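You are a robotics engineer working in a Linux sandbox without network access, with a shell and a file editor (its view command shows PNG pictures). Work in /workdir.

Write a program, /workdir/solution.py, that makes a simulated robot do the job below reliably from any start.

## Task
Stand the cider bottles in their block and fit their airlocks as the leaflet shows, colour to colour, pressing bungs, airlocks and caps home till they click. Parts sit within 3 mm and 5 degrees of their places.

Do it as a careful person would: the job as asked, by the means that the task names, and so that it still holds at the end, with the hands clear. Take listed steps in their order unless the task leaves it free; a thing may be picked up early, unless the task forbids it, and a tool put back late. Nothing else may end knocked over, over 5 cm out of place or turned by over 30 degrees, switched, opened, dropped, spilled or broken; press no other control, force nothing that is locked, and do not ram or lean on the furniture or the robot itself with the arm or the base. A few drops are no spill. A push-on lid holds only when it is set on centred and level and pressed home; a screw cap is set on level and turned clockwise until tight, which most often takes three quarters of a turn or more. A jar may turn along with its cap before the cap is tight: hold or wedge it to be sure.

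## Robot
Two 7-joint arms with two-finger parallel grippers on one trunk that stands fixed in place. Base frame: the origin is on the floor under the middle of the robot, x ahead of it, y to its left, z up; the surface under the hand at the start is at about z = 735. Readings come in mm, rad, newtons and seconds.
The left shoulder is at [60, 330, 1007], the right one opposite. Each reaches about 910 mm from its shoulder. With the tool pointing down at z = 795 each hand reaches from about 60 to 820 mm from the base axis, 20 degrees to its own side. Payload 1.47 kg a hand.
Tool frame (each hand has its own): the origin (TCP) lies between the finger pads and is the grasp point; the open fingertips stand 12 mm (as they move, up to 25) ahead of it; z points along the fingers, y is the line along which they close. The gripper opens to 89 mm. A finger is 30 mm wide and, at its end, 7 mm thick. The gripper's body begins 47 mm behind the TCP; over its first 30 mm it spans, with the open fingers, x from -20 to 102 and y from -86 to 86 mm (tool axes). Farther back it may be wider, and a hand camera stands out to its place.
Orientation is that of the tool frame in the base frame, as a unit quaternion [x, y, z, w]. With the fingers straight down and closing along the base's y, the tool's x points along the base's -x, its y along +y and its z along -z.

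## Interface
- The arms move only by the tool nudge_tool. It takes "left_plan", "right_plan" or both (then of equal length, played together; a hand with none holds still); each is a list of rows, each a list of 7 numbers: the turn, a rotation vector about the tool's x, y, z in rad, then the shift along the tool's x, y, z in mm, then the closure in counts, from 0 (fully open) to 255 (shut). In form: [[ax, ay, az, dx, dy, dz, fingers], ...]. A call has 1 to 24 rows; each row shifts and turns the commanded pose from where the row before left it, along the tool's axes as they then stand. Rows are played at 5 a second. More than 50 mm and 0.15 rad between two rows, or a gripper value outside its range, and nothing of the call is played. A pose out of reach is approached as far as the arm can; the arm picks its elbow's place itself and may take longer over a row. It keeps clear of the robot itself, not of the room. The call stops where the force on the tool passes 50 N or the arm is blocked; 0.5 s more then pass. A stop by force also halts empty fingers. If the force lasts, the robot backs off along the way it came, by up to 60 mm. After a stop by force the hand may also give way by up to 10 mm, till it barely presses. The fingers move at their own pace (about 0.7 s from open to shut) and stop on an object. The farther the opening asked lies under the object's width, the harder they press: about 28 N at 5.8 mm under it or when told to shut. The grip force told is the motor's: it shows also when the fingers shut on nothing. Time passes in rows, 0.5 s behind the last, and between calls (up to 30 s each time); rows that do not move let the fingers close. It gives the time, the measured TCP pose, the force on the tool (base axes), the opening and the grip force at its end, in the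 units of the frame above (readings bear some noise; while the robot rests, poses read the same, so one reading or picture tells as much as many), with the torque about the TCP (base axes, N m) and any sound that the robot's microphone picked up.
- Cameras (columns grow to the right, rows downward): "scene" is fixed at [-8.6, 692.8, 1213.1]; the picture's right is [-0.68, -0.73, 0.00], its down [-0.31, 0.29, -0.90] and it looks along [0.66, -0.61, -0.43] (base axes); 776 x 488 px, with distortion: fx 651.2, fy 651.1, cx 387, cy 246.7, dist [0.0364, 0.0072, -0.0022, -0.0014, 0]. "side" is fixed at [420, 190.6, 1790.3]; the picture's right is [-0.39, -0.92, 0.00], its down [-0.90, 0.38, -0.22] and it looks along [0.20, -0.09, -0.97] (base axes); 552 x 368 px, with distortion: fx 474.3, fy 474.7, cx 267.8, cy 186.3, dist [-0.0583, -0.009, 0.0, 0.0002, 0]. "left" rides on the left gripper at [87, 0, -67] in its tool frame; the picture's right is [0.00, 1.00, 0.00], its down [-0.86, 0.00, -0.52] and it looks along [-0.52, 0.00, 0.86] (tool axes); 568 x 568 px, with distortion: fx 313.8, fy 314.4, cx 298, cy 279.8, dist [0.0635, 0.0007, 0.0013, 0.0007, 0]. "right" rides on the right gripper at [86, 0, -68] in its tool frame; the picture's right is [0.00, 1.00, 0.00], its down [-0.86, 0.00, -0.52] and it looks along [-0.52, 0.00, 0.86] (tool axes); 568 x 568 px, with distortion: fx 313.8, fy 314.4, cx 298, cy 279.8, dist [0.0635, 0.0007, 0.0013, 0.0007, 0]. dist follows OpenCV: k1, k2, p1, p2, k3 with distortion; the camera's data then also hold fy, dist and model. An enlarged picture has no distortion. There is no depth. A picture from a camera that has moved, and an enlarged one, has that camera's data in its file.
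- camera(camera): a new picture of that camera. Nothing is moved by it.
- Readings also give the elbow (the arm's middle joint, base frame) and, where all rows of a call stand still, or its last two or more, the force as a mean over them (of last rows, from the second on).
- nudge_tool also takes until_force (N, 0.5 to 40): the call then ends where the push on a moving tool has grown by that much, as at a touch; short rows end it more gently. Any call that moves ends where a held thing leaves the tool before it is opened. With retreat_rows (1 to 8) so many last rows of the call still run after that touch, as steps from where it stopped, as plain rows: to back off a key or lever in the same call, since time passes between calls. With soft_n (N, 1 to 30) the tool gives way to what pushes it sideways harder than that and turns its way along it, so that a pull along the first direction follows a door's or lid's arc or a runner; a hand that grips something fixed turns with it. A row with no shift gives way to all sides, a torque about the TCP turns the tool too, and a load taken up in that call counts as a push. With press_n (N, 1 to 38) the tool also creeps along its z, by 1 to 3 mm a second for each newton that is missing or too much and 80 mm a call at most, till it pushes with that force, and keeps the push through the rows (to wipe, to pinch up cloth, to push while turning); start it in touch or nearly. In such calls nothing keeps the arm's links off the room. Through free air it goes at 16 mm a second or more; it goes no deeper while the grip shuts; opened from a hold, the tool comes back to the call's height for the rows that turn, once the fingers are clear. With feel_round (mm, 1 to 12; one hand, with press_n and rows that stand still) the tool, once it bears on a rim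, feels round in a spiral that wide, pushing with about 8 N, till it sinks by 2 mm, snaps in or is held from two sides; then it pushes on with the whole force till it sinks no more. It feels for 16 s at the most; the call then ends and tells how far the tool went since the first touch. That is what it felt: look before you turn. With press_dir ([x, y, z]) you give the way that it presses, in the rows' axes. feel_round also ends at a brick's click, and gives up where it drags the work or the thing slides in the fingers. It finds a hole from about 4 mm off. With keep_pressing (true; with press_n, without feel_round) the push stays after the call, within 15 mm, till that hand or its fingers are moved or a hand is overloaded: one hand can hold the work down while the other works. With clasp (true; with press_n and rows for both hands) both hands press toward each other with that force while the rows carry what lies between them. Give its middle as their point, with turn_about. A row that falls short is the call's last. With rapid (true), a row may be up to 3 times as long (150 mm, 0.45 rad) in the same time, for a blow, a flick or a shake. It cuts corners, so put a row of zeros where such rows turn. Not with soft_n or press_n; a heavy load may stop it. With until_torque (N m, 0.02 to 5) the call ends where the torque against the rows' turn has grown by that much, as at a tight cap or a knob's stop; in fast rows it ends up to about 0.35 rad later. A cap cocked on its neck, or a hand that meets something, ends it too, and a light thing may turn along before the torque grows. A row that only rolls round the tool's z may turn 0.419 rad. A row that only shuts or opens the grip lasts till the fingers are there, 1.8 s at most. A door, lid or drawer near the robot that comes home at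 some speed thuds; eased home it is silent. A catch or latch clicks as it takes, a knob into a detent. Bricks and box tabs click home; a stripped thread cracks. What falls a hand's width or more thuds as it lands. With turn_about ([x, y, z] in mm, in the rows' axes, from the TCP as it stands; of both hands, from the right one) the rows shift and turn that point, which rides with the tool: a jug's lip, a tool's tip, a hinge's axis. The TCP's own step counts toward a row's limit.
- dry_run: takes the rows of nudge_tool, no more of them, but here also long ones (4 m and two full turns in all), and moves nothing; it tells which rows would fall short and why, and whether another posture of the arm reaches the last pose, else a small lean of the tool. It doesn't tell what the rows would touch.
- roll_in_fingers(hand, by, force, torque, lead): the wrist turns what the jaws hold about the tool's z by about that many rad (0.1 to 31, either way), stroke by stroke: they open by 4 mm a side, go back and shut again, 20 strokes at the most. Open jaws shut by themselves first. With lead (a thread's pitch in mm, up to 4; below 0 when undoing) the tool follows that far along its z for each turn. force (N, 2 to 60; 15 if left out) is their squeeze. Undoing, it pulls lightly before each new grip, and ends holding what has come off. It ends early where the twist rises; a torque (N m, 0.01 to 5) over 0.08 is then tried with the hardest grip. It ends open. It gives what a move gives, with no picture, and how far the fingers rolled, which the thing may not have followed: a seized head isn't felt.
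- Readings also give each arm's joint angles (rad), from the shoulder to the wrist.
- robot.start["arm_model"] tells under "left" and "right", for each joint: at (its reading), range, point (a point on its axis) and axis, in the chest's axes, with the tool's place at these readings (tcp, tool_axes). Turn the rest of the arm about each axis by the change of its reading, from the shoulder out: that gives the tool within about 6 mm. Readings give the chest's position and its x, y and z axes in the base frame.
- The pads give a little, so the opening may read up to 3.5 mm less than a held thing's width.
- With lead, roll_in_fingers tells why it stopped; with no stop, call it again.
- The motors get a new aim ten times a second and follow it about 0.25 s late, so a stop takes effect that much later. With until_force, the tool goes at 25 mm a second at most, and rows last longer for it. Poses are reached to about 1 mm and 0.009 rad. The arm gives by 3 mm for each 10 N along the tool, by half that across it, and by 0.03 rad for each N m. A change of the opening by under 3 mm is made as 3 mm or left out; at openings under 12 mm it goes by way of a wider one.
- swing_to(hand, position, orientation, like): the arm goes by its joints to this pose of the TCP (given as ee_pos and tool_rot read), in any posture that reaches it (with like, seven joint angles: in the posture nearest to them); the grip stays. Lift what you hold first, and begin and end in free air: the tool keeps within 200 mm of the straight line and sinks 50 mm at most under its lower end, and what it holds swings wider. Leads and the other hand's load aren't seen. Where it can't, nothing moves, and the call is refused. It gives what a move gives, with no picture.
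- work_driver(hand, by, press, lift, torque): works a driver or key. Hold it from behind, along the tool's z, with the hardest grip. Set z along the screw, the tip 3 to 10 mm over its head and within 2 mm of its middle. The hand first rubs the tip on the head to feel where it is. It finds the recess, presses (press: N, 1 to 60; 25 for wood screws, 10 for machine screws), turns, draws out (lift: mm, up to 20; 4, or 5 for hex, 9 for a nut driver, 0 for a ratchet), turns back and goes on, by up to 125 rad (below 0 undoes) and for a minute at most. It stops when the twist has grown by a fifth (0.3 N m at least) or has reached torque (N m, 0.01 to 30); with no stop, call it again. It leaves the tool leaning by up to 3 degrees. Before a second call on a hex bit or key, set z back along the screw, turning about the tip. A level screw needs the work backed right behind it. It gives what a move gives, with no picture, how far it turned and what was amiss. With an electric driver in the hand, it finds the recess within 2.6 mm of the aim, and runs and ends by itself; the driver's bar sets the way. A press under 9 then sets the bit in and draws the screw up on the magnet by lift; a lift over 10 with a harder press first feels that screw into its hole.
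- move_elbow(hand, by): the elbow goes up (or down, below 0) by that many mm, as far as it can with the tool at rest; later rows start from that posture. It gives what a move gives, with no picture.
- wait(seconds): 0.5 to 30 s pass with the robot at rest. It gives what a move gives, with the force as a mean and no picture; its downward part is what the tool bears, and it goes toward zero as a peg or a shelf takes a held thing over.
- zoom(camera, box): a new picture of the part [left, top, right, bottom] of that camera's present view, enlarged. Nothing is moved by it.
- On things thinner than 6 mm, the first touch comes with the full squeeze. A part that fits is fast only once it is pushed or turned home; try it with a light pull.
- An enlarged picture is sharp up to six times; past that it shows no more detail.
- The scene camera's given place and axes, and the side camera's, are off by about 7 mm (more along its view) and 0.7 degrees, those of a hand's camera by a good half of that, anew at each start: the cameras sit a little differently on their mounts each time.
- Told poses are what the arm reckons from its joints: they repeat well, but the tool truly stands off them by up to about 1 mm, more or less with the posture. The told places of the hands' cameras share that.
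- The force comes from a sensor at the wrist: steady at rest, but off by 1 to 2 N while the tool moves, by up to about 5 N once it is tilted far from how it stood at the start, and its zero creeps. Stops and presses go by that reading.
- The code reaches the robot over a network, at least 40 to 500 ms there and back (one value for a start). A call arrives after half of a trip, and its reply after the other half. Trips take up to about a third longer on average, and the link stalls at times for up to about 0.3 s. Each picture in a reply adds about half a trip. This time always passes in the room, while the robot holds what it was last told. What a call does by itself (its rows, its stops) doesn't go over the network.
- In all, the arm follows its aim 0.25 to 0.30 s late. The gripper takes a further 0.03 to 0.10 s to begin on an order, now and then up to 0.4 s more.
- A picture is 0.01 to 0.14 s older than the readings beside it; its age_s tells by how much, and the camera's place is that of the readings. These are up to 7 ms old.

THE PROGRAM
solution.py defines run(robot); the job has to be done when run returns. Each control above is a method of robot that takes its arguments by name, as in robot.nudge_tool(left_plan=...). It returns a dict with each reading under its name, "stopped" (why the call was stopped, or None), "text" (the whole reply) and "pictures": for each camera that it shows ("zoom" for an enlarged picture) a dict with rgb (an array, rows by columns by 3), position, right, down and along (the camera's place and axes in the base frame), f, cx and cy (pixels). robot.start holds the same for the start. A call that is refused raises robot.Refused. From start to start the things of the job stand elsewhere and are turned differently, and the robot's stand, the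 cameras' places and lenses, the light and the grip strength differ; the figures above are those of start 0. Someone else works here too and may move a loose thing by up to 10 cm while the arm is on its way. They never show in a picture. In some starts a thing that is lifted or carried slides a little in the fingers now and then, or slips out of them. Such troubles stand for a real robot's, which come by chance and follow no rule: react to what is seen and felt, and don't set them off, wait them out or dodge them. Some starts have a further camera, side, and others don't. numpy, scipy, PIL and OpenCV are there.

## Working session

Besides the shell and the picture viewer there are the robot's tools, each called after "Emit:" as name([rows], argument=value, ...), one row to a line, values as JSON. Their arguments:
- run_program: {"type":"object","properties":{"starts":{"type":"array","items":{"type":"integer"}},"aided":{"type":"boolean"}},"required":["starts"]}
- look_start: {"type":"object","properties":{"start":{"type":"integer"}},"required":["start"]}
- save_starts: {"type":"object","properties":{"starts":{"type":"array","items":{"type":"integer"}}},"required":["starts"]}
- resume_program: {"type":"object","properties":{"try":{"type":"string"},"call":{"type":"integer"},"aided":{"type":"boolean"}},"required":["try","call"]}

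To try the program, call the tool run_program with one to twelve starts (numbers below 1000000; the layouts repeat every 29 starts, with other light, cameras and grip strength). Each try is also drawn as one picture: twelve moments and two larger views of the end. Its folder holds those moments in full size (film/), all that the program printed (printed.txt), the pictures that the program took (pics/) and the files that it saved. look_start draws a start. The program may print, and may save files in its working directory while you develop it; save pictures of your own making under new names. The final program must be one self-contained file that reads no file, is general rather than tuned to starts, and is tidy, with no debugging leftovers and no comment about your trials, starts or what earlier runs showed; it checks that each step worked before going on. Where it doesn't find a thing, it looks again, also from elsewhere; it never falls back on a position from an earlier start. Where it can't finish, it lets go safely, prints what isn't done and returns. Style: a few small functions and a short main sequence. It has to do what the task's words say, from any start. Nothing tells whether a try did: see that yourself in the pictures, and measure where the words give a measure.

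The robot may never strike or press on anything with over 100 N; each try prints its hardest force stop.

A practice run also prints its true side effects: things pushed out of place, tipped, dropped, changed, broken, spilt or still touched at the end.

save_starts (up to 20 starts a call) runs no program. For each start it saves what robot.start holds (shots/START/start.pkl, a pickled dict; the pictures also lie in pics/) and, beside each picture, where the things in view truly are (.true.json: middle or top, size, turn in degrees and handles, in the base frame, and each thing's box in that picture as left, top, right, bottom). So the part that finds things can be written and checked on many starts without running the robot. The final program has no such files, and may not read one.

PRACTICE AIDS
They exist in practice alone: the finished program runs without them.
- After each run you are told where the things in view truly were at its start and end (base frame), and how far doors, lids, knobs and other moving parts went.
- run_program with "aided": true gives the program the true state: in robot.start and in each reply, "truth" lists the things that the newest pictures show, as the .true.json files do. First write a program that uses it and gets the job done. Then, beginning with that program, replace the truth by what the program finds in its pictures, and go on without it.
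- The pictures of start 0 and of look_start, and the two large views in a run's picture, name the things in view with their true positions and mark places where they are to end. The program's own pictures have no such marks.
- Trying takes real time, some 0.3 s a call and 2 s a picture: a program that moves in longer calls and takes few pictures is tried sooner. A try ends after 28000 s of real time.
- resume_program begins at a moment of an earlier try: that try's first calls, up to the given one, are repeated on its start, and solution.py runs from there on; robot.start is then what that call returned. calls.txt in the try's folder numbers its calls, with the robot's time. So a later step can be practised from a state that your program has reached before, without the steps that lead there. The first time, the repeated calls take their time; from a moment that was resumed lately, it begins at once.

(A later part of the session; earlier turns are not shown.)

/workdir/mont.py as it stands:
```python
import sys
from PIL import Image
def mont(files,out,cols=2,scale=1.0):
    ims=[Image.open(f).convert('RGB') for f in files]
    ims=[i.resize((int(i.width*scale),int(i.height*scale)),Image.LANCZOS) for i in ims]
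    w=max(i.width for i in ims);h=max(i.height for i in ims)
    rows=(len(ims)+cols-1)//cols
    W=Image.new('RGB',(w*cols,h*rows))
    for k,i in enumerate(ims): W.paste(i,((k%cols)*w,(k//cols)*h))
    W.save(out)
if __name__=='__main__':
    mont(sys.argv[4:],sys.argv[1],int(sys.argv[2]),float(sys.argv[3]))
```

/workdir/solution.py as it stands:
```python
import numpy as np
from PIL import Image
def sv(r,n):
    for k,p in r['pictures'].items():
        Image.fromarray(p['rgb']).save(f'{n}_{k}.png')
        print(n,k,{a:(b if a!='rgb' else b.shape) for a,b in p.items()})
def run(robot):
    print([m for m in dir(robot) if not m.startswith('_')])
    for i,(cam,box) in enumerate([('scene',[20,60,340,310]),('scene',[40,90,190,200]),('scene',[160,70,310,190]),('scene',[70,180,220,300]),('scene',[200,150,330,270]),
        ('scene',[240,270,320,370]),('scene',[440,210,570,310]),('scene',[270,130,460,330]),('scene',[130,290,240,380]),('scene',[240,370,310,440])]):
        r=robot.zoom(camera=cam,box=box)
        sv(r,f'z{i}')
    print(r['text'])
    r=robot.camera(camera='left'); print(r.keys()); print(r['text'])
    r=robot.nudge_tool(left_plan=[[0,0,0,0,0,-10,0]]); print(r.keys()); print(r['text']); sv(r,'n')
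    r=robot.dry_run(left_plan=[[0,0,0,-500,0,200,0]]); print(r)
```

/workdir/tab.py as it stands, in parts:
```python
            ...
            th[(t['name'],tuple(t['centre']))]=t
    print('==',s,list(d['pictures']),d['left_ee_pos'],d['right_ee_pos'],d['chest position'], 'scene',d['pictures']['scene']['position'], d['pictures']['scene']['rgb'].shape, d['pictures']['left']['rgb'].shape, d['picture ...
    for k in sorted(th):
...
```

View /workdir/m.png

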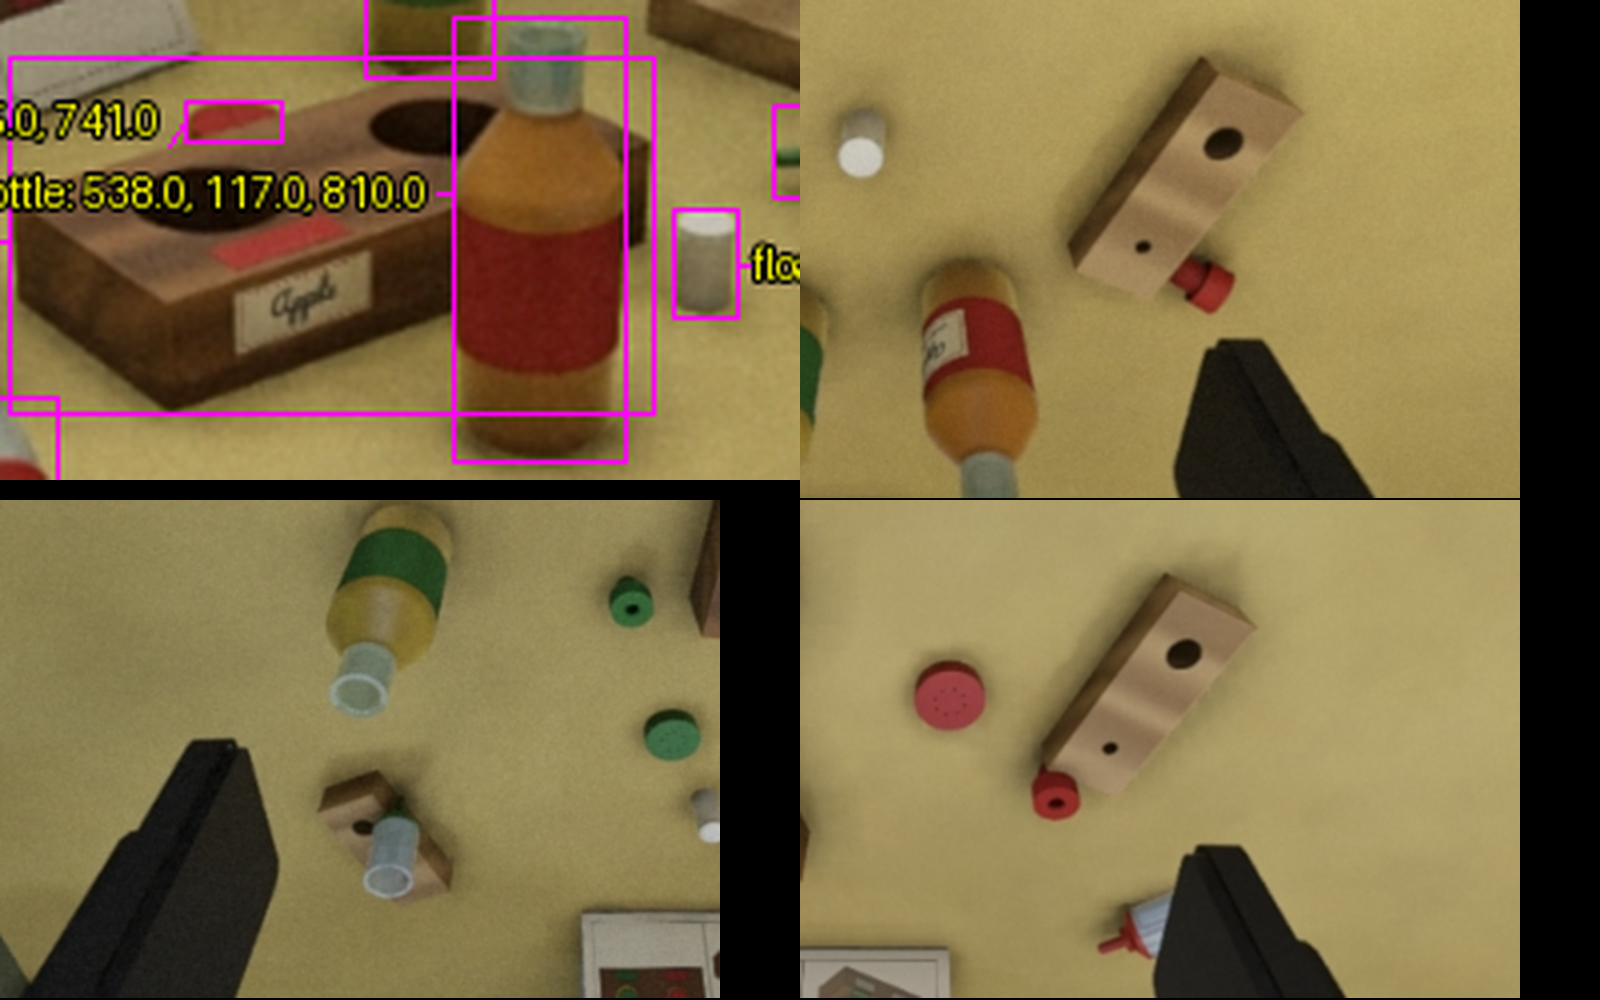

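View /workdir/m2.png

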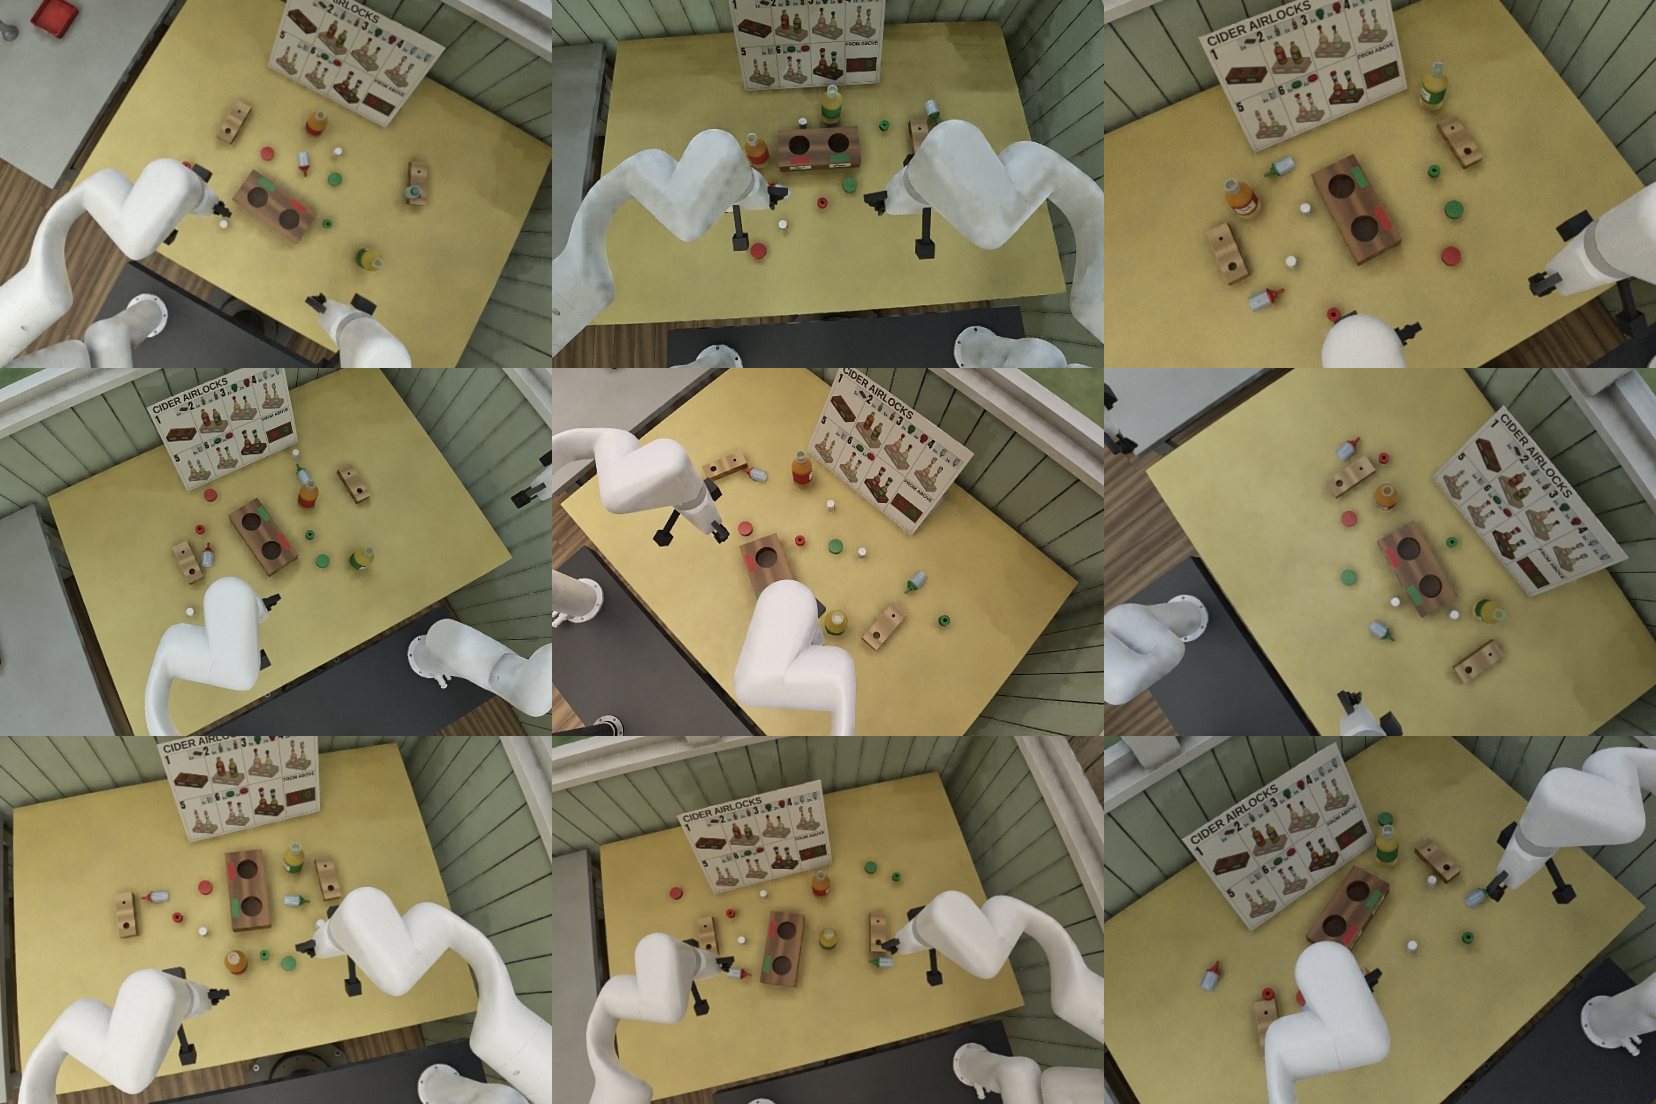

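```bash
mkdir -p /workdir/dev; cd /workdir; cat > dev/base.py <<'E'
import numpy as np, pickle, cv2
from scipy.spatial.transform import Rotation as Rot
from PIL import Image
np.set_printoptions(precision=2,suppress=True,linewidth=200)
class B:
    def __init__(s,robot):
        s.r=robot; s.st=dict(robot.start); s.g={'left':0,'right':0}
    def upd(s,r):
        s.st.update({k:v for k,v in r.items() if k!='pictures'}); return r
    def pose(s,h):
        return np.array(s.st[h+'_ee_pos'],float), Rot.from_quat(s.st[h+'_tool_rot']).as_matrix()
    def rows(s,h,p,R,step=45,ang=0.14):
        p0,R0=s.pose(h); p=np.array(p,float)
        rv=Rot.from_matrix(R0.T@R).as_rotvec()
        n=int(max(1,np.ceil(np.linalg.norm(p-p0)/step),np.ceil(np.linalg.norm(rv)/ang)))
        out=[]
        for i in range(n):
            Ri=R0@Rot.from_rotvec(rv*i/n).as_matrix()
            out.append([*map(float,rv/n),*map(float,Ri.T@(p-p0)/n),s.g[h]])
        return out
    def go(s,h,p,R,step=45,**kw):
        rows=s.rows(h,p,R,step)
        for i in range(0,len(rows),24):
            r=s.upd(s.r.nudge_tool(**{h+'_plan':rows[i:i+24]},**kw))
            if r['stopped']: print('STOP',r['stopped']); break
        q,Q=s.pose(h)
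        print('go',h,np.array(p,float),'err',q-p,np.degrees(Rot.from_matrix(Q@R.T).as_rotvec()),'q',np.array(s.st[h+'_joint angles']),'F',s.st[h+'_force'],'t',s.st['time_s'])
        return r
    def grip(s,h,c):
        s.g[h]=int(c)
        r=s.upd(s.r.nudge_tool(**{h+'_plan':[[0,0,0,0,0,0,s.g[h]]]*2}))
        print('grip',c,r[h+'_gripper_width'],r[h+'_gripper_force'],r[h+'_force'])
        return r
    def shot(s,name,cam,box=None):
        r=s.r.camera(camera=cam) if box is None else s.r.zoom(camera=cam,box=[int(b) for b in box])
        p=list(r['pictures'].values())[0]
        p=dict(p); p['state']={k:v for k,v in s.st.items() if k not in('pictures','text','arm_model')}; p['cam']=cam; p['box']=box; p['truth']=r.get('truth')
        pickle.dump(p,open(name+'.pkl','wb')); Image.fromarray(p['rgb']).save(name+'.png')
        return p
def tool(az,tilt):
    """fingers lean toward azimuth az by tilt; camera on the az side"""
    a,t=np.radians(az),np.radians(tilt)
    h=np.array([np.cos(a),np.sin(a),0]); up=np.array([0,0,1.])
    z=np.sin(t)*h-np.cos(t)*up; x=np.cos(t)*h+np.sin(t)*up
    return np.column_stack([x,np.cross(z,x),z])
def proj(p,X):
    d=np.asarray(X,float)-p['position']
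    z=d@p['along']; x=d@p['right']/z; y=d@p['down']/z
    if 'dist' in p:
        k1,k2,p1,p2,k3=p['dist']; r2=x*x+y*y; k=1+r2*(k1+r2*(k2+r2*k3))
        x,y=x*k+2*p1*x*y+p2*(r2+2*x*x), y*k+p1*(r2+2*y*y)+2*p2*x*y
    return np.stack([p['cx']+p['f']*x,p['cy']+p.get('fy',p['f'])*y],-1)
E
cat > dev/e1.py <<'E'
def run(robot):
    b=B(robot); sc=robot.start['pictures']['scene']
    P=np.array([430,330,960.])
    az0=np.degrees(np.arctan2(*(P-sc['position'])[[1,0]]))
    b.go('left',[430,330,1000],tool(180,0))
    for k,(az,g) in enumerate([(az0-90,0),(az0-90,255),(az0,0),(az0,170),(az0,255)]):
        b.go('left',P,tool(az,0)); b.grip('left',g)
        u=proj(sc,P+[0,0,70])
        b.shot(f'g{k}','scene',[u[0]-220,u[1]-140,u[0]+220,u[1]+140])
        u=proj(sc,P+[0,0,10])
        b.shot(f'gz{k}','scene',[u[0]-100,u[1]-63,u[0]+100,u[1]+63])
    for g in [0,40,80,120,160,200,230,255]:
        b.grip('left',g); b.shot(f'f{g}','left')
    b.grip('left',0)
    b.go('left',[500,300,980],tool(0,31))
    views=[('bung',[686,261,755],-7,31,60),('bung2',[686,261,755],-7,60,60),('air',[600,303,753],-20,31,60),('float',[484,390,760],0,31,50),('float2',[484,390,760],0,60,50),('bottle',[538,117,880],-25,31,60),('hole',[678,146,781],-17,31,140),('hole2',[678,146,781],17,40,140)]
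    for n,X,az,t,d in views:
        R=tool(az,t); X=np.array(X,float)
        look=R@np.array([-0.52,0,0.86]); cam=X-look*(110+d); p=cam-R@np.array([87,0,-67])
        b.go('left',[p[0],p[1],960],R); b.go('left',p,R)
        f=b.shot(n,'left'); u=proj(f,X); w=110 if n[:4] in('hole','bott','air') else 60
        b.shot(n+'z','left',[u[0]-w,u[1]-w,u[0]+w,u[1]+w])
        b.go('left',[p[0],p[1],960],R)
E
cat dev/base.py dev/e1.py > solution.py
```

```text
(no output)
```

Emit:
run_program(starts=[0], aided=true)

```text
start 0: the program ran to its end; ended at 80 s after 79 calls; force stops 0; side effects: none; picture: runs/004_start0/film.png
truly, at the start (base frame, mm): bottle block middle [672.0, 91.0, 758.0], turned -96.0 degrees; apple cider bottle middle [538.0, 117.0, 810.0], turned 38.0 degrees; float middle [484.0, 390.0, 752.0], turned -71.0 degrees; pear cider bottle middle [812.0, -89.0, 810.0], turned 100.0 degrees; float middle [558.0, 3.0, 752.0], turned -53.0 degrees; bung middle [686.0, 261.0, 750.0], turned -115.0 degrees; airlock middle [600.0, 303.0, 753.0], turned 157.0 degrees; airlock cap middle [792.0, 45.0, 741.0], turned 23.0 degrees; bung middle [550.0, -242.0, 750.0], turned -7.0 degrees; airlock middle [580.0, -121.0, 753.0], turned 58.0 degrees; airlock cap middle [449.0, -62.0, 741.0], turned 128.0 degrees
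truly, at the end (base frame, mm): bottle block middle [672.0, 91.0, 758.0], turned -96.0 degrees; apple cider bottle middle [538.0, 117.0, 810.0], turned 38.0 degrees; float middle [484.0, 390.0, 752.0], turned -71.0 degrees; pear cider bottle middle [812.0, -89.0, 810.0], turned 100.0 degrees; float middle [558.0, 3.0, 752.0], turned -53.0 degrees; bung middle [686.0, 261.0, 750.0], turned -115.0 degrees; airlock middle [600.0, 303.0, 753.0], turned 157.0 degrees; airlock cap middle [792.0, 45.0, 741.0], turned 23.0 degrees; bung middle [550.0, -242.0, 750.0], turned -7.0 degrees; airlock middle [580.0, -121.0, 753.0], turned 58.0 degrees; airlock cap middle [449.0, -62.0, 741.0], turned 128.0 degrees; airlock holder middle [694.0, 390.0, 748.0], turned -90.0 degrees; leaflet middle [962.0, 210.0, 868.0], turned -86.0 degrees; airlock holder middle [694.0, -210.0, 748.0], turned -90.0 degrees
go left [562.8  316.54 821.61] err [ 0.5  -1.04 -0.51] [-0.16  0.16 -0.02] q [-0.94  0.34  0.81  2.5  -0.47 -0.07 -0.08] F [-0.2, -0.1, 1.4] t 53.4
go left [562.8  316.54 960.  ] err [-0.2   0.16 -0.1 ] [-0.08  0.15  0.12] q [-1.93  0.43  1.91  2.42 -0.48  0.4  -0.04] F [-0.4, 0.3, 1.2] t 55.4
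go left [444.38 390.   960.  ] err [-0.58  0.6   0.1 ] [ 0.14 -0.58 -0.08] q [-2.66  0.76  2.4   2.77 -0.78  0.52  0.36] F [-0.4, 0.1, 0.5] t 56.9
go left [444.38 390.   818.56] err [-0.18 -0.5  -0.06] [-0.14  0.26  0.08] q [-2.92  0.03  2.51  2.88 -0.76 -0.28  0.37] F [-0.3, -0.1, 0.9] t 59.4
go left [444.38 390.   960.  ] err [-1.08  0.4   0.6 ] [ 0.03  0.15 -0.11] q [-2.6   0.79  2.36  2.76 -0.83  0.57  0.39] F [-0.1, -0.1, 0.7] t 61.6
go left [420.96 390.   960.  ] err [ 0.44 -0.5   0.3 ] [-0.16 -0.16  0.04] q [-2.69  1.03  2.01  2.94 -2.22  0.23  1.3 ] F [-0.5, 0.5, 1.8] t 63.4
go left [420.96 390.   792.01] err [ 0.54  0.4  -0.41] [ 0.2  -0.26  0.11] q [-2.36  1.45  1.02  2.87 -3.07  0.57  1.21] F [-1.1, 0.2, 2.1] t 65.7
go left [420.96 390.   960.  ] err [  -0.06    0.5  -119.4 ] [0.1  0.25 0.06] q [-2.43  1.38  1.24  2.94 -2.83  0.56  1.16] F [-0.6, 0.2, 1.7] t 67.3
go left [502.12 133.73 960.  ] err [ 0.28 -0.43  0.4 ] [-0.09  0.13 -0.08] q [-1.41  0.74  1.91  2.42 -1.19  0.72  0.8 ] F [-0.3, -0.1, 1.0] t 69.9
go left [502.12 133.73 948.61] err [-0.72  0.17 -0.41] [ 0.16 -0.3   0.  ] q [-1.4   0.72  1.87  2.44 -1.23  0.68  0.83] F [-0.3, 0.1, 0.8] t 70.9
go left [502.12 133.73 960.  ] err [ 0.28 -0.23  0.4 ] [-0.25  0.05  0.  ] q [-1.41  0.74  1.91  2.43 -1.19  0.71  0.8 ] F [-0.2, 0.0, 1.1] t 72.3
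go left [640.35 157.51 960.  ] err [ 0.65  0.29 -0.1 ] [ 0.18  0.48 -0.16] q [-0.96  0.72  1.45  1.99 -1.16  0.74  0.73] F [-0.4, 0.1, 1.2] t 73.7
go left [640.35 157.51 930.01] err [-0.85 -0.51 -0.71] [-0.03 -0.7  -0.05] q [-0.93  0.72  1.36  2.03 -1.25  0.66  0.81] F [-0.4, 0.0, 0.9] t 74.6
go left [640.35 157.51 960.  ] err [0.25 0.99 0.5 ] [-0.06  0.3   0.15] q [-0.97  0.72  1.45  1.99 -1.16  0.73  0.73] F [-0.4, 0.2, 0.7] t 76.1
go left [618.52 127.82 960.  ] err [ 0.28 -0.52 -0.2 ] [-0.18  0.03 -0.06] q [-0.65  0.43  1.25  2.02 -1.32  0.89  1.62] F [-0.4, 0.6, 0.7] t 77.8
go left [618.52 127.82 922.01] err [ 0.08  1.18 -0.21] [0.36 0.07 0.15] q [-0.57  0.48  1.16  2.04 -1.42  0.88  1.72] F [-0.4, 0.0, 0.9] t 78.8
go left [618.52 127.82 960.  ] err [-0.12 -1.62  0.3 ] [-0.01 -0.35 -0.  ] q [-0.65  0.43  1.26  2.02 -1.32  0.89  1.64] F [-0.3, 0.2, 0.8] t 80.5
```

```bash
cd /workdir; head -34 runs/004_start0/printed.txt; cat > dev/grid.py <<'E'
import sys; sys.path.insert(0,'/workdir/dev')
from base import *
d='/workdir/runs/004_start0/'
out=[]
for n,ax in [('g0',0),('g1',0),('g2',1),('g4',1)]:
    p=pickle.load(open(d+n+'.pkl','rb')); st=p['state']
    T=np.array(st['left_ee_pos']); R=Rot.from_quat(st['left_tool_rot']).as_matrix()
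    a=np.arange(-130,130,1/3); z=np.arange(-220,50,1/3)
    A,Z=np.meshgrid(a,z); X=T+A[...,None]*R[:,ax]+Z[...,None]*R[:,2]
    u=proj(p,X).astype(np.float32); im=cv2.remap(p['rgb'],u[...,0],u[...,1],cv2.INTER_CUBIC)
    im=(255*(im/255.)**0.6).astype(np.uint8)
    for v in range(-120,130,20):
        cv2.line(im,((v+130)*3,0),((v+130)*3,810),(0,255,255) if v else (255,0,0),1); cv2.putText(im,str(v),((v+130)*3+2,12),0,0.4,(255,0,0))
    for v in range(-200,50,20):
        cv2.line(im,(0,(v+220)*3),(780,(v+220)*3),(0,255,255) if v else (255,0,0),1); cv2.putText(im,str(v),(2,(v+220)*3-2),0,0.4,(255,0,0))
    out.append(im)
Image.fromarray(np.vstack([np.hstack(out[:2]),np.hstack(out[2:])])).save('/workdir/m.png')
E
python3 dev/grid.py
```

```text
go left [ 430.  330. 1000.] err [-0.3 -0.4 -0.6] [-0.11  0.23  0.  ] q [ 1.34 -0.84 -1.    2.25 -0.68  1.46 -2.53] F [0.3, -0.4, 0.2] t 1.2
go left [430. 330. 960.] err [0.7 0.1 0.7] [ 0.05 -0.1   0.16] q [ 1.17 -0.66 -0.99  2.36 -0.57  1.24 -1.77] F [0.0, -0.4, -0.1] t 3.3
grip 0 88.8 0.0 [0.0, 0.0, 0.4]
go left [430. 330. 960.] err [0.8 0.1 0.6] [ 0.05 -0.1   0.01] q [ 1.17 -0.66 -0.99  2.36 -0.57  1.24 -1.77] F [0.1, 0.0, 0.4] t 5.7
grip 255 0.0 20.3 [0.1, -0.2, 0.4]
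go left [430. 330. 960.] err [-0.8  0.5  0.1] [-0.08 -0.22  0.08] q [ 0.83 -0.46 -0.75  2.39 -0.34  1.13 -0.4 ] F [0.0, -0.3, 0.2] t 11.6
grip 0 88.8 0.0 [-0.1, -0.2, 0.2]
go left [430. 330. 960.] err [-0.1 -0.4  0.1] [ 0.15  0.07 -0.03] q [ 0.84 -0.45 -0.75  2.38 -0.34  1.13 -0.4 ] F [0.0, -0.2, 0.2] t 14.8
grip 170 29.5 0.0 [0.0, -0.1, 0.1]
go left [430. 330. 960.] err [-0.1 -0.3  0.1] [ 0.15  0.07 -0.03] q [ 0.84 -0.45 -0.75  2.38 -0.34  1.13 -0.4 ] F [0.0, -0.1, 0.1] t 17.9
grip 255 0.0 22.2 [0.0, 0.0, 0.2]
grip 0 88.8 0.1 [-0.1, -0.2, 0.2]
grip 40 74.9 0.1 [0.1, 0.0, 0.0]
grip 80 60.7 0.0 [-0.1, -0.2, 0.1]
grip 120 46.8 0.0 [-0.1, -0.2, 0.2]
grip 160 32.9 0.0 [-0.1, -0.1, 0.3]
grip 200 18.7 0.1 [-0.1, -0.3, 0.0]
grip 230 7.7 0.1 [0.0, -0.2, 0.2]
grip 255 0.0 22.5 [0.0, -0.2, 0.0]
grip 0 88.8 0.1 [0.1, -0.2, 0.2]
go left [500. 300. 980.] err [0.  0.8 0.2] [-0.09  0.04  0.33] q [ 0.52 -0.46 -0.46  2.61 -0.53  0.45  0.47] F [-0.2, 0.0, 1.0] t 36.3
go left [646.7  265.82 960.  ] err [-0.   -0.92 -0.2 ] [ 0.08 -0.28 -0.23] q [ 0.75  0.14 -0.65  2.15  0.24  0.34 -0.19] F [-0.4, -0.6, 0.8] t 37.9
go left [646.7  265.82 823.61] err [-0.8  -0.02  0.09] [-0.37  0.11 -0.24] q [ 0.41  0.42 -0.2   2.16  0.83  0.04 -0.7 ] F [-0.2, -0.1, 1.1] t 39.3
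go left [646.7  265.82 960.  ] err [ 1.3  -1.72  0.3 ] [-0.12  0.2   0.18] q [ 0.81  0.15 -0.7   2.14  0.26  0.36 -0.2 ] F [0.0, -0.3, 1.1] t 42.0
go left [618.62 269.27 960.  ] err [-0.82  0.43 -0.3 ] [ 0.27 -0.13 -0.12] q [-0.16  0.13  0.28  2.56  0.02 -0.59 -0.06] F [-0.5, 0.0, 1.8] t 44.4
go left [618.62 269.27 795.81] err [-0.32  0.43  1.19] [ 0.1  -0.22 -0.08] q [-0.09  0.72  0.21  2.43  0.02 -1.04 -0.16] F [-0.5, 0.3, 1.8] t 46.6
go left [618.62 269.27 960.  ] err [ 0.38  0.63 -0.6 ] [-0.08  0.24  0.06] q [-0.16  0.13  0.27  2.56  0.   -0.59 -0.04] F [-0.4, 0.0, 1.8] t 48.6
go left [562.8  316.54 960.  ] err [ 0.   -0.14 -0.2 ] [ 0.24 -0.13  0.11] q [-1.93  0.42  1.91  2.42 -0.48  0.39 -0.04] F [-0.3, 0.0, 1.2] t 51.8
go left [562.8  316.54 821.61] err [ 0.5  -1.04 -0.51] [-0.16  0.16 -0.02] q [-0.94  0.34  0.81  2.5  -0.47 -0.07 -0.08] F [-0.2, -0.1, 1.4] t 53.4
go left [562.8  316.54 960.  ] err [-0.2   0.16 -0.1 ] [-0.08  0.15  0.12] q [-1.93  0.43  1.91  2.42 -0.48  0.4  -0.04] F [-0.4, 0.3, 1.2] t 55.4
go left [444.38 390.   960.  ] err [-0.58  0.6   0.1 ] [ 0.14 -0.58 -0.08] q [-2.66  0.76  2.4   2.77 -0.78  0.52  0.36] F [-0.4, 0.1, 0.5] t 56.9
go left [444.38 390.   818.56] err [-0.18 -0.5  -0.06] [-0.14  0.26  0.08] q [-2.92  0.03  2.51  2.88 -0.76 -0.28  0.37] F [-0.3, -0.1, 0.9] t 59.4
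go left [444.38 390.   960.  ] err [-1.08  0.4   0.6 ] [ 0.03  0.15 -0.11] q [-2.6   0.79  2.36  2.76 -0.83  0.57  0.39] F [-0.1, -0.1, 0.7] t 61.6
go left [420.96 390.   960.  ] err [ 0.44 -0.5   0.3 ] [-0.16 -0.16  0.04] q [-2.69  1.03  2.01  2.94 -2.22  0.23  1.3 ] F [-0.5, 0.5, 1.8] t 63.4
```

View /workdir/m.png

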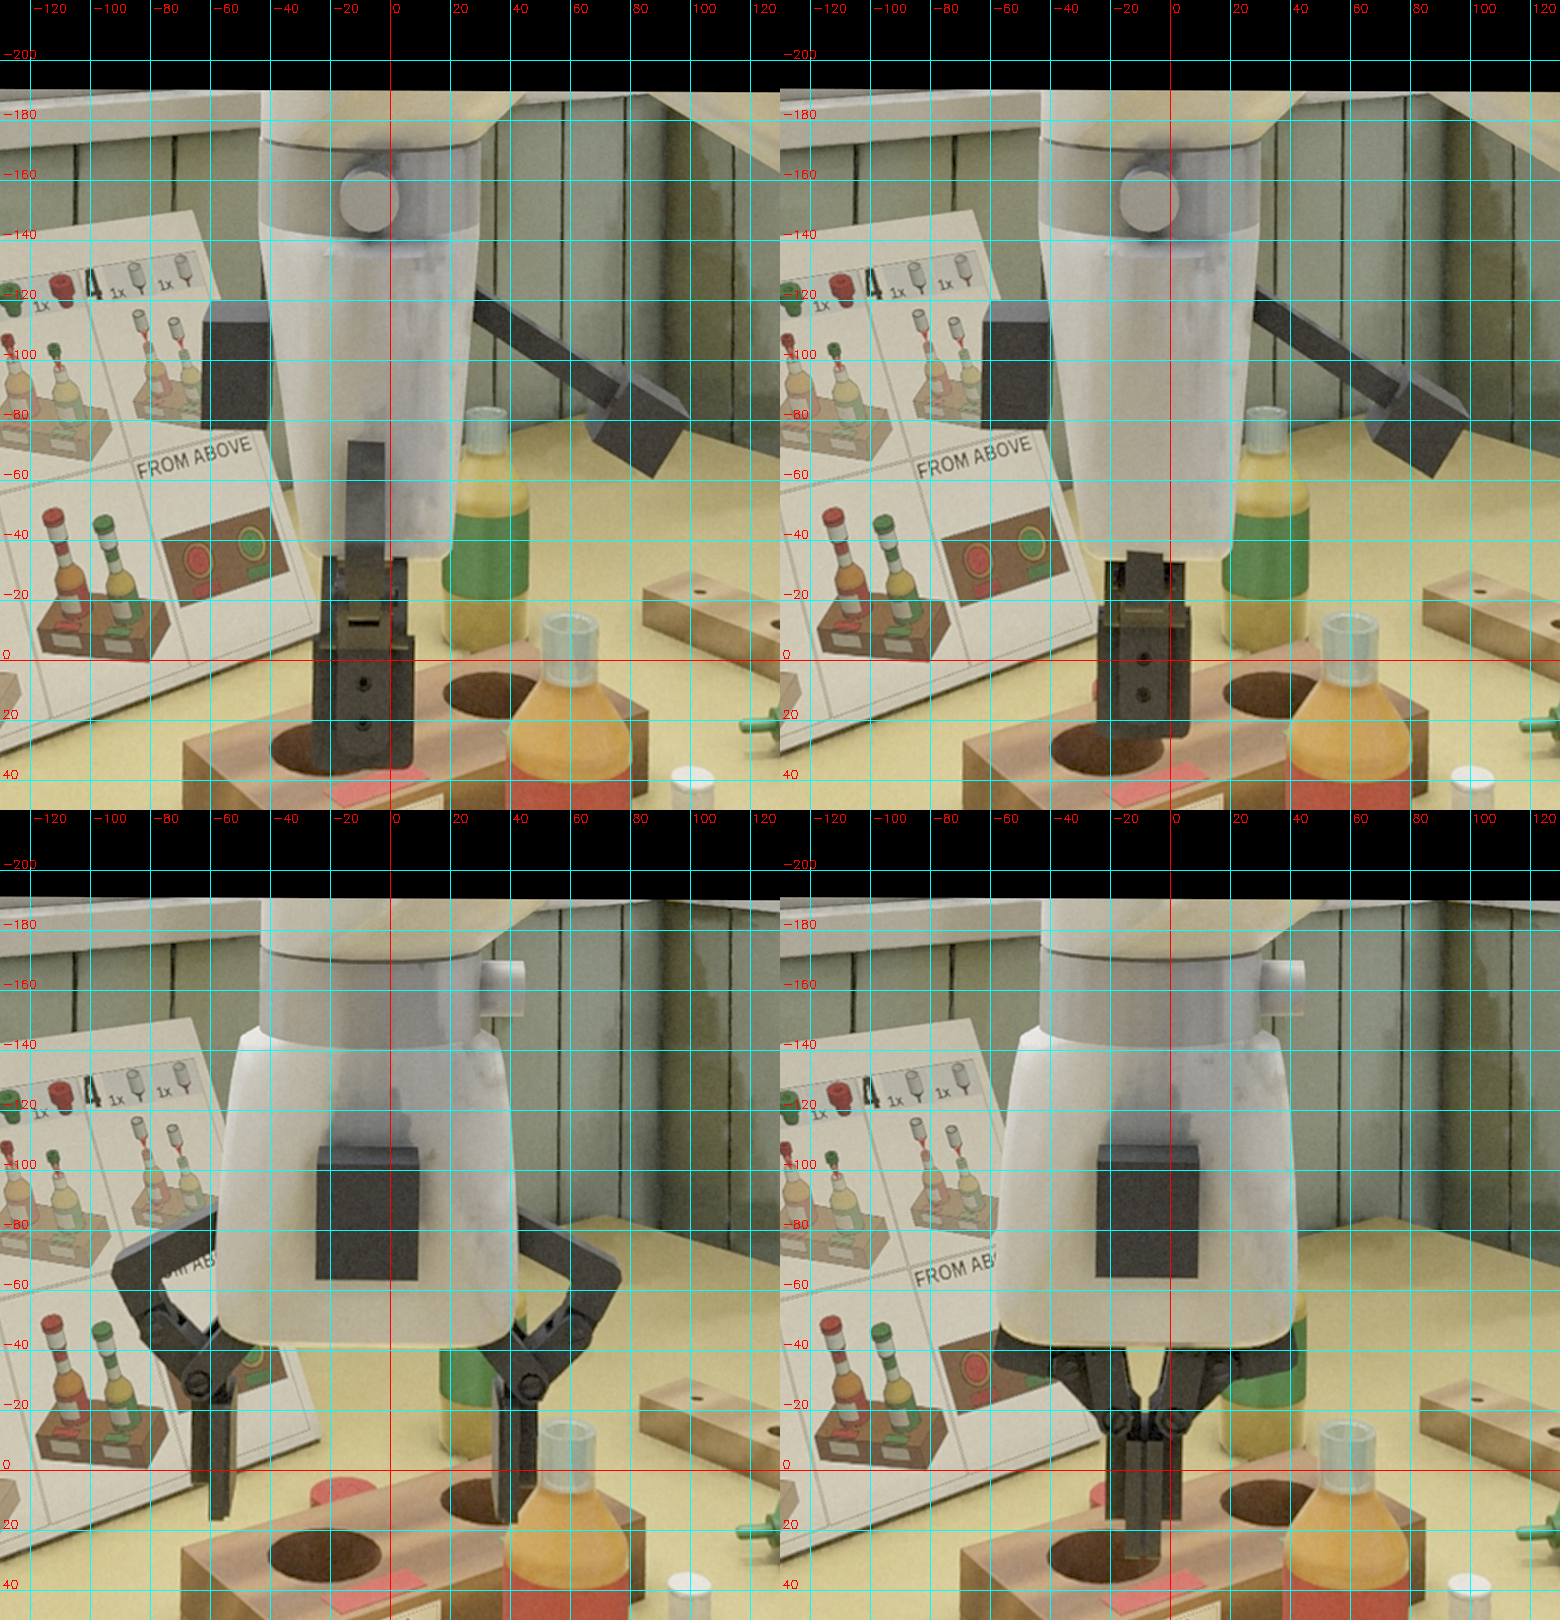

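```bash
cd /workdir/runs/004_start0; python3 ../../mont.py ../../m.png 3 0.9 bung.png bungz.png bung2z.png airz.png floatz.png bottlez.png holez.png f160.png f255.png
```

```text
(no output)
```

View /workdir/m.png

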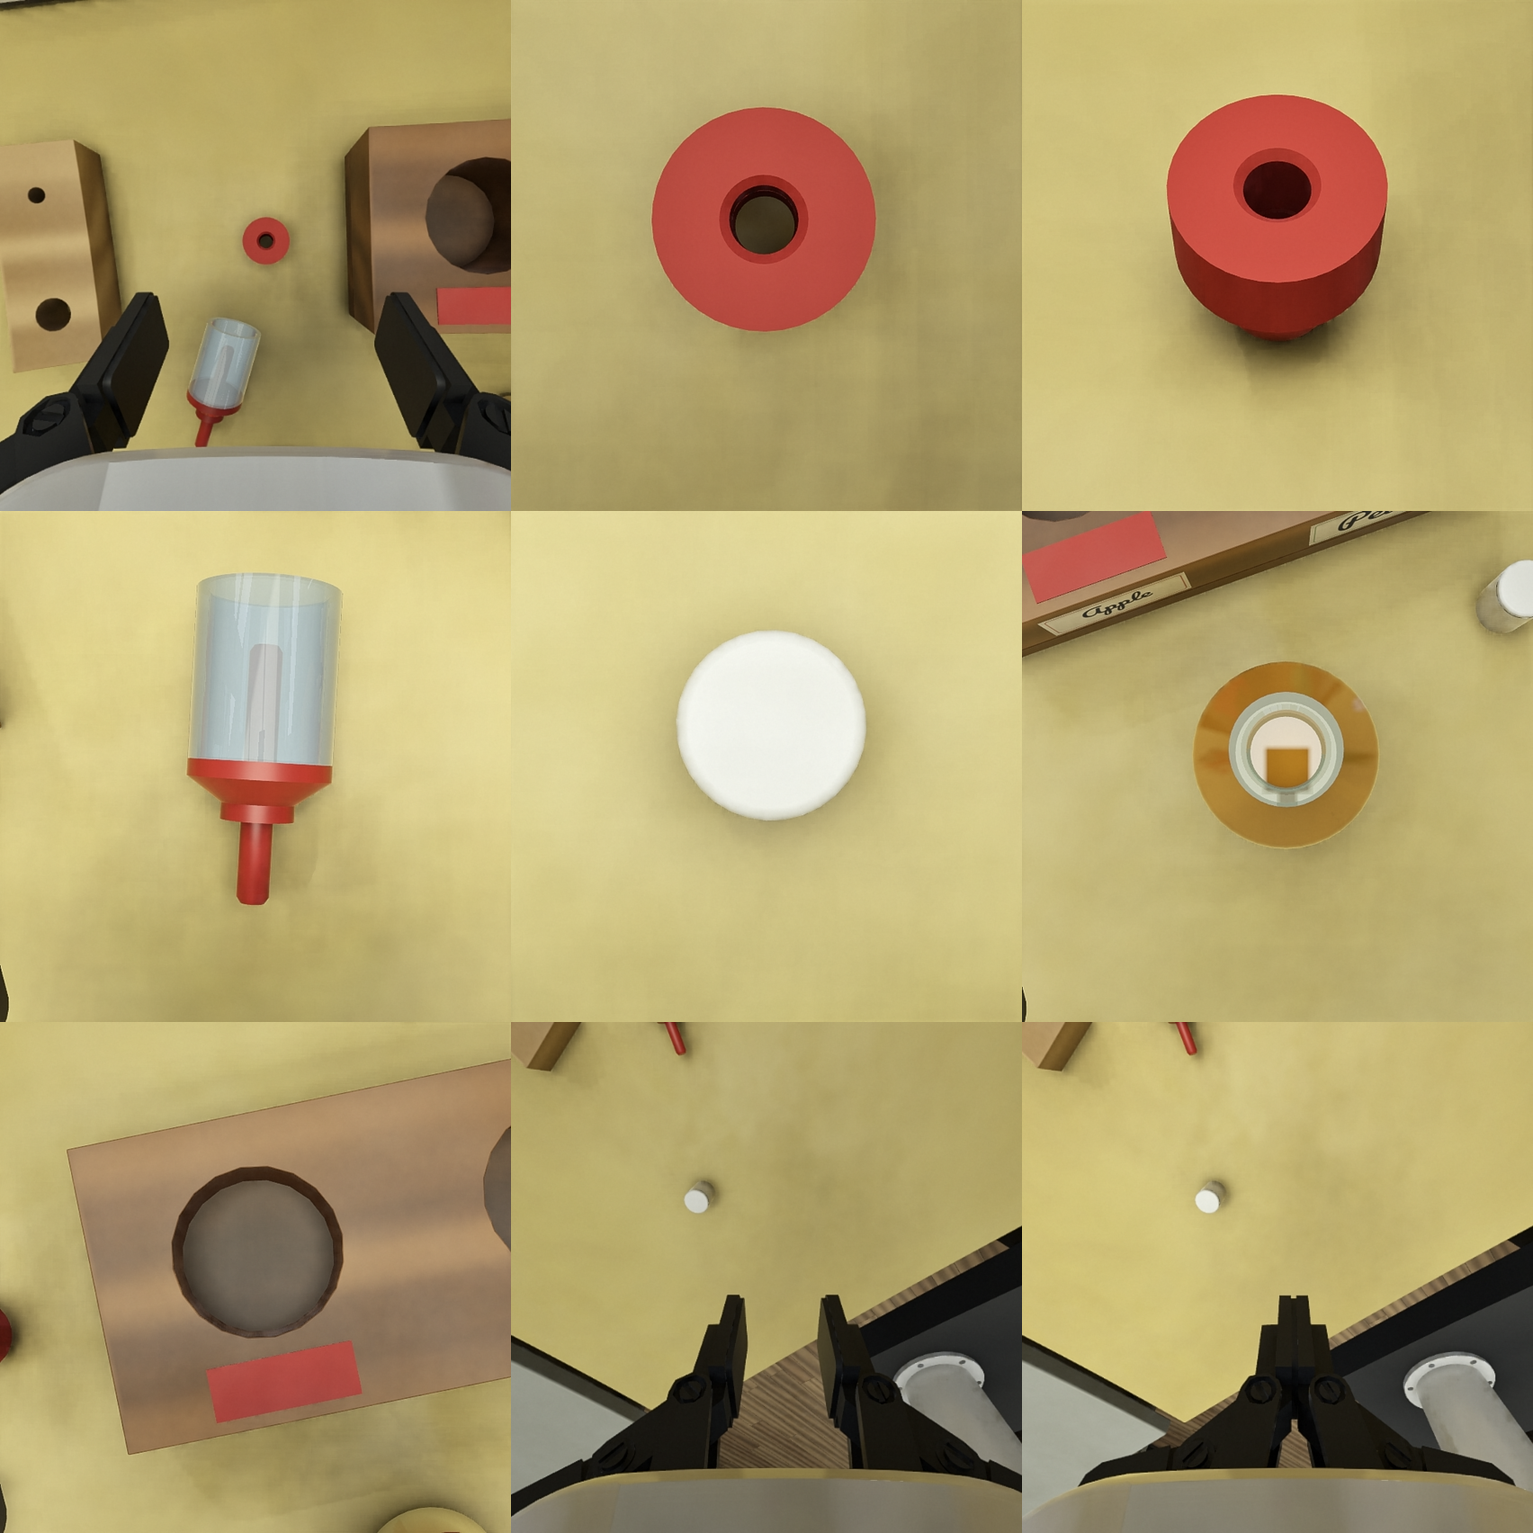

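```bash
cd /workdir; cat > dev/kin0.py <<'E'
def spin(axis, angle):
    k = np.cross(np.eye(3), axis)
    angle = np.asarray(angle)[..., None, None]
    return np.eye(3) + np.sin(angle) * k + (1 - np.cos(angle)) * (k @ k)
class Kin:
    def __init__(s, model, chest):
        s.at=np.array(model['at']); s.low,s.high=np.array(model['range']).T
        s.point=np.array(model['point'])+chest; s.axis=np.array(model['axis']); s.axis/=np.linalg.norm(s.axis,axis=1)[:,None]
        s.tcp=np.array(model['tcp'])+chest; s.R=np.array(model['tool_axes']).T
    def fk(s,q):
        q=np.atleast_2d(q); n=len(q); R=np.tile(np.eye(3),(n,1,1)); t=np.zeros((n,3)); P=[];A=[]
        for i in range(7):
            p=R@s.point[i]+t; P.append(p); A.append(R@s.axis[i])
            R=R@spin(s.axis[i],q[:,i]-s.at[i]); t=p-R@s.point[i]
        return R@s.tcp+t, R@s.R, np.stack(P,1), np.stack(A,1)
    def ik(s,p,R,q,n=40):
        q=np.array(np.atleast_2d(q),float)
        for _ in range(n):
            tp,tR,P,A=s.fk(q)
            J=np.concatenate([np.cross(A,tp[:,None]-P)/300,A],2)
            e=np.concatenate([(p-tp)/300,Rot.from_matrix(R@tR.transpose(0,2,1)).as_rotvec()],1)
            dq=(J@np.linalg.solve(J.transpose(0,2,1)@J+1e-3*np.eye(6),e[...,None]))[...,0]
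            q+=dq/np.maximum(1,np.abs(dq).max(1,keepdims=True)/0.4)
            q[:,6]=(q[:,6]+np.pi)%(2*np.pi)-np.pi
        return q,np.linalg.norm(e,axis=1)
E
cat > dev/e2.py <<'E'
def run(robot):
    b=B(robot)
    K={h:Kin(robot.start['arm_model'][h],np.array(robot.start['chest position'])) for h in ('left','right')}
    for h in K:
        print(h,'zero',[x[0] for x in K[h].fk(np.zeros(7))])
    def swing(h,p,R,seed):
        q,e=K[h].ik(np.array(p,float),R,seed); t0=b.st['time_s']; q0=np.array(b.st[h+'_joint angles'])
        try: r=b.upd(robot.swing_to(hand=h,position=[float(x) for x in p],orientation=Rot.from_matrix(R).as_quat().tolist(),like=q[0].tolist()))
        except robot.Refused as x: print('REFUSED',x); return
        a,A=b.pose(h); qq=np.array(r[h+'_joint angles']); f=K[h].fk(qq)
        print('swing',h,p,'err',a-p,np.degrees(Rot.from_matrix(A@R.T).as_rotvec()),'q',q[0],'dq',qq-q[0],'fkerr',f[0][0]-a,'dt %.1f maxdq %.2f'%(r['time_s']-t0,np.abs(q[0]-q0).max()),r['stopped'])
        return r
    r=swing('right',[250,-620,1080],tool(-45,10),[-0.9,-0.3,0,2.2,0,1.2,0]); print([k for k in r]); 
    swing('left',[500,300,1050],tool(0,20),[0,0,0,2.2,0,1.2,0])
    swing('left',[700,100,1000],tool(-20,25),[0.3,0.3,0,1.8,0,1.2,0])
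    swing('left',[700,100,1000],tool(70,25),[0.3,0.3,0,1.8,0,1.2,0])
    swing('left',[650,100,1000],tool(0,0),[0.3,0.3,0,1.8,0,1.2,0])
    p0,R0=b.pose('left')
    for d in [[.3,0,0]]*5+[[-.3,0,0]]*5+[[0,.5,0]]*3+[[0,-1,0],[0,1,0],[0,0,1],[0,0,-1],[0,0,0],[0,0,20],[0,0,20],[0,0,20],[0,0,-20],[0,0,-20],[0,0,-20],[0,0,0]]:
        r=b.upd(robot.nudge_tool(left_plan=[[0,0,0,*d,0]])); p,R=b.pose('left')
        print(d,R0.T@(p-p0),np.degrees(Rot.from_matrix(R0.T@R).as_rotvec()),np.array(r['left_joint angles']),r['time_s'])
    for k in range(3):
        b.go('left',[650,100,950],tool(0,0)); b.go('left',[650,100,1000],tool(0,0))
    for k in range(2):
        swing('left',[650,100,950],tool(0,0),[0.3,0.3,0,1.8,0,1.2,0]);swing('left',[650,100,1000],tool(0,0),[0.3,0.3,0,1.8,0,1.2,0])
    for a in (90,170,-90,-170):
        swing('left',[650,100,1000],tool(a,0),b.st['left_joint angles'])
E
cat dev/base.py dev/kin0.py dev/e2.py > solution.py
```

```text
(no output)
```

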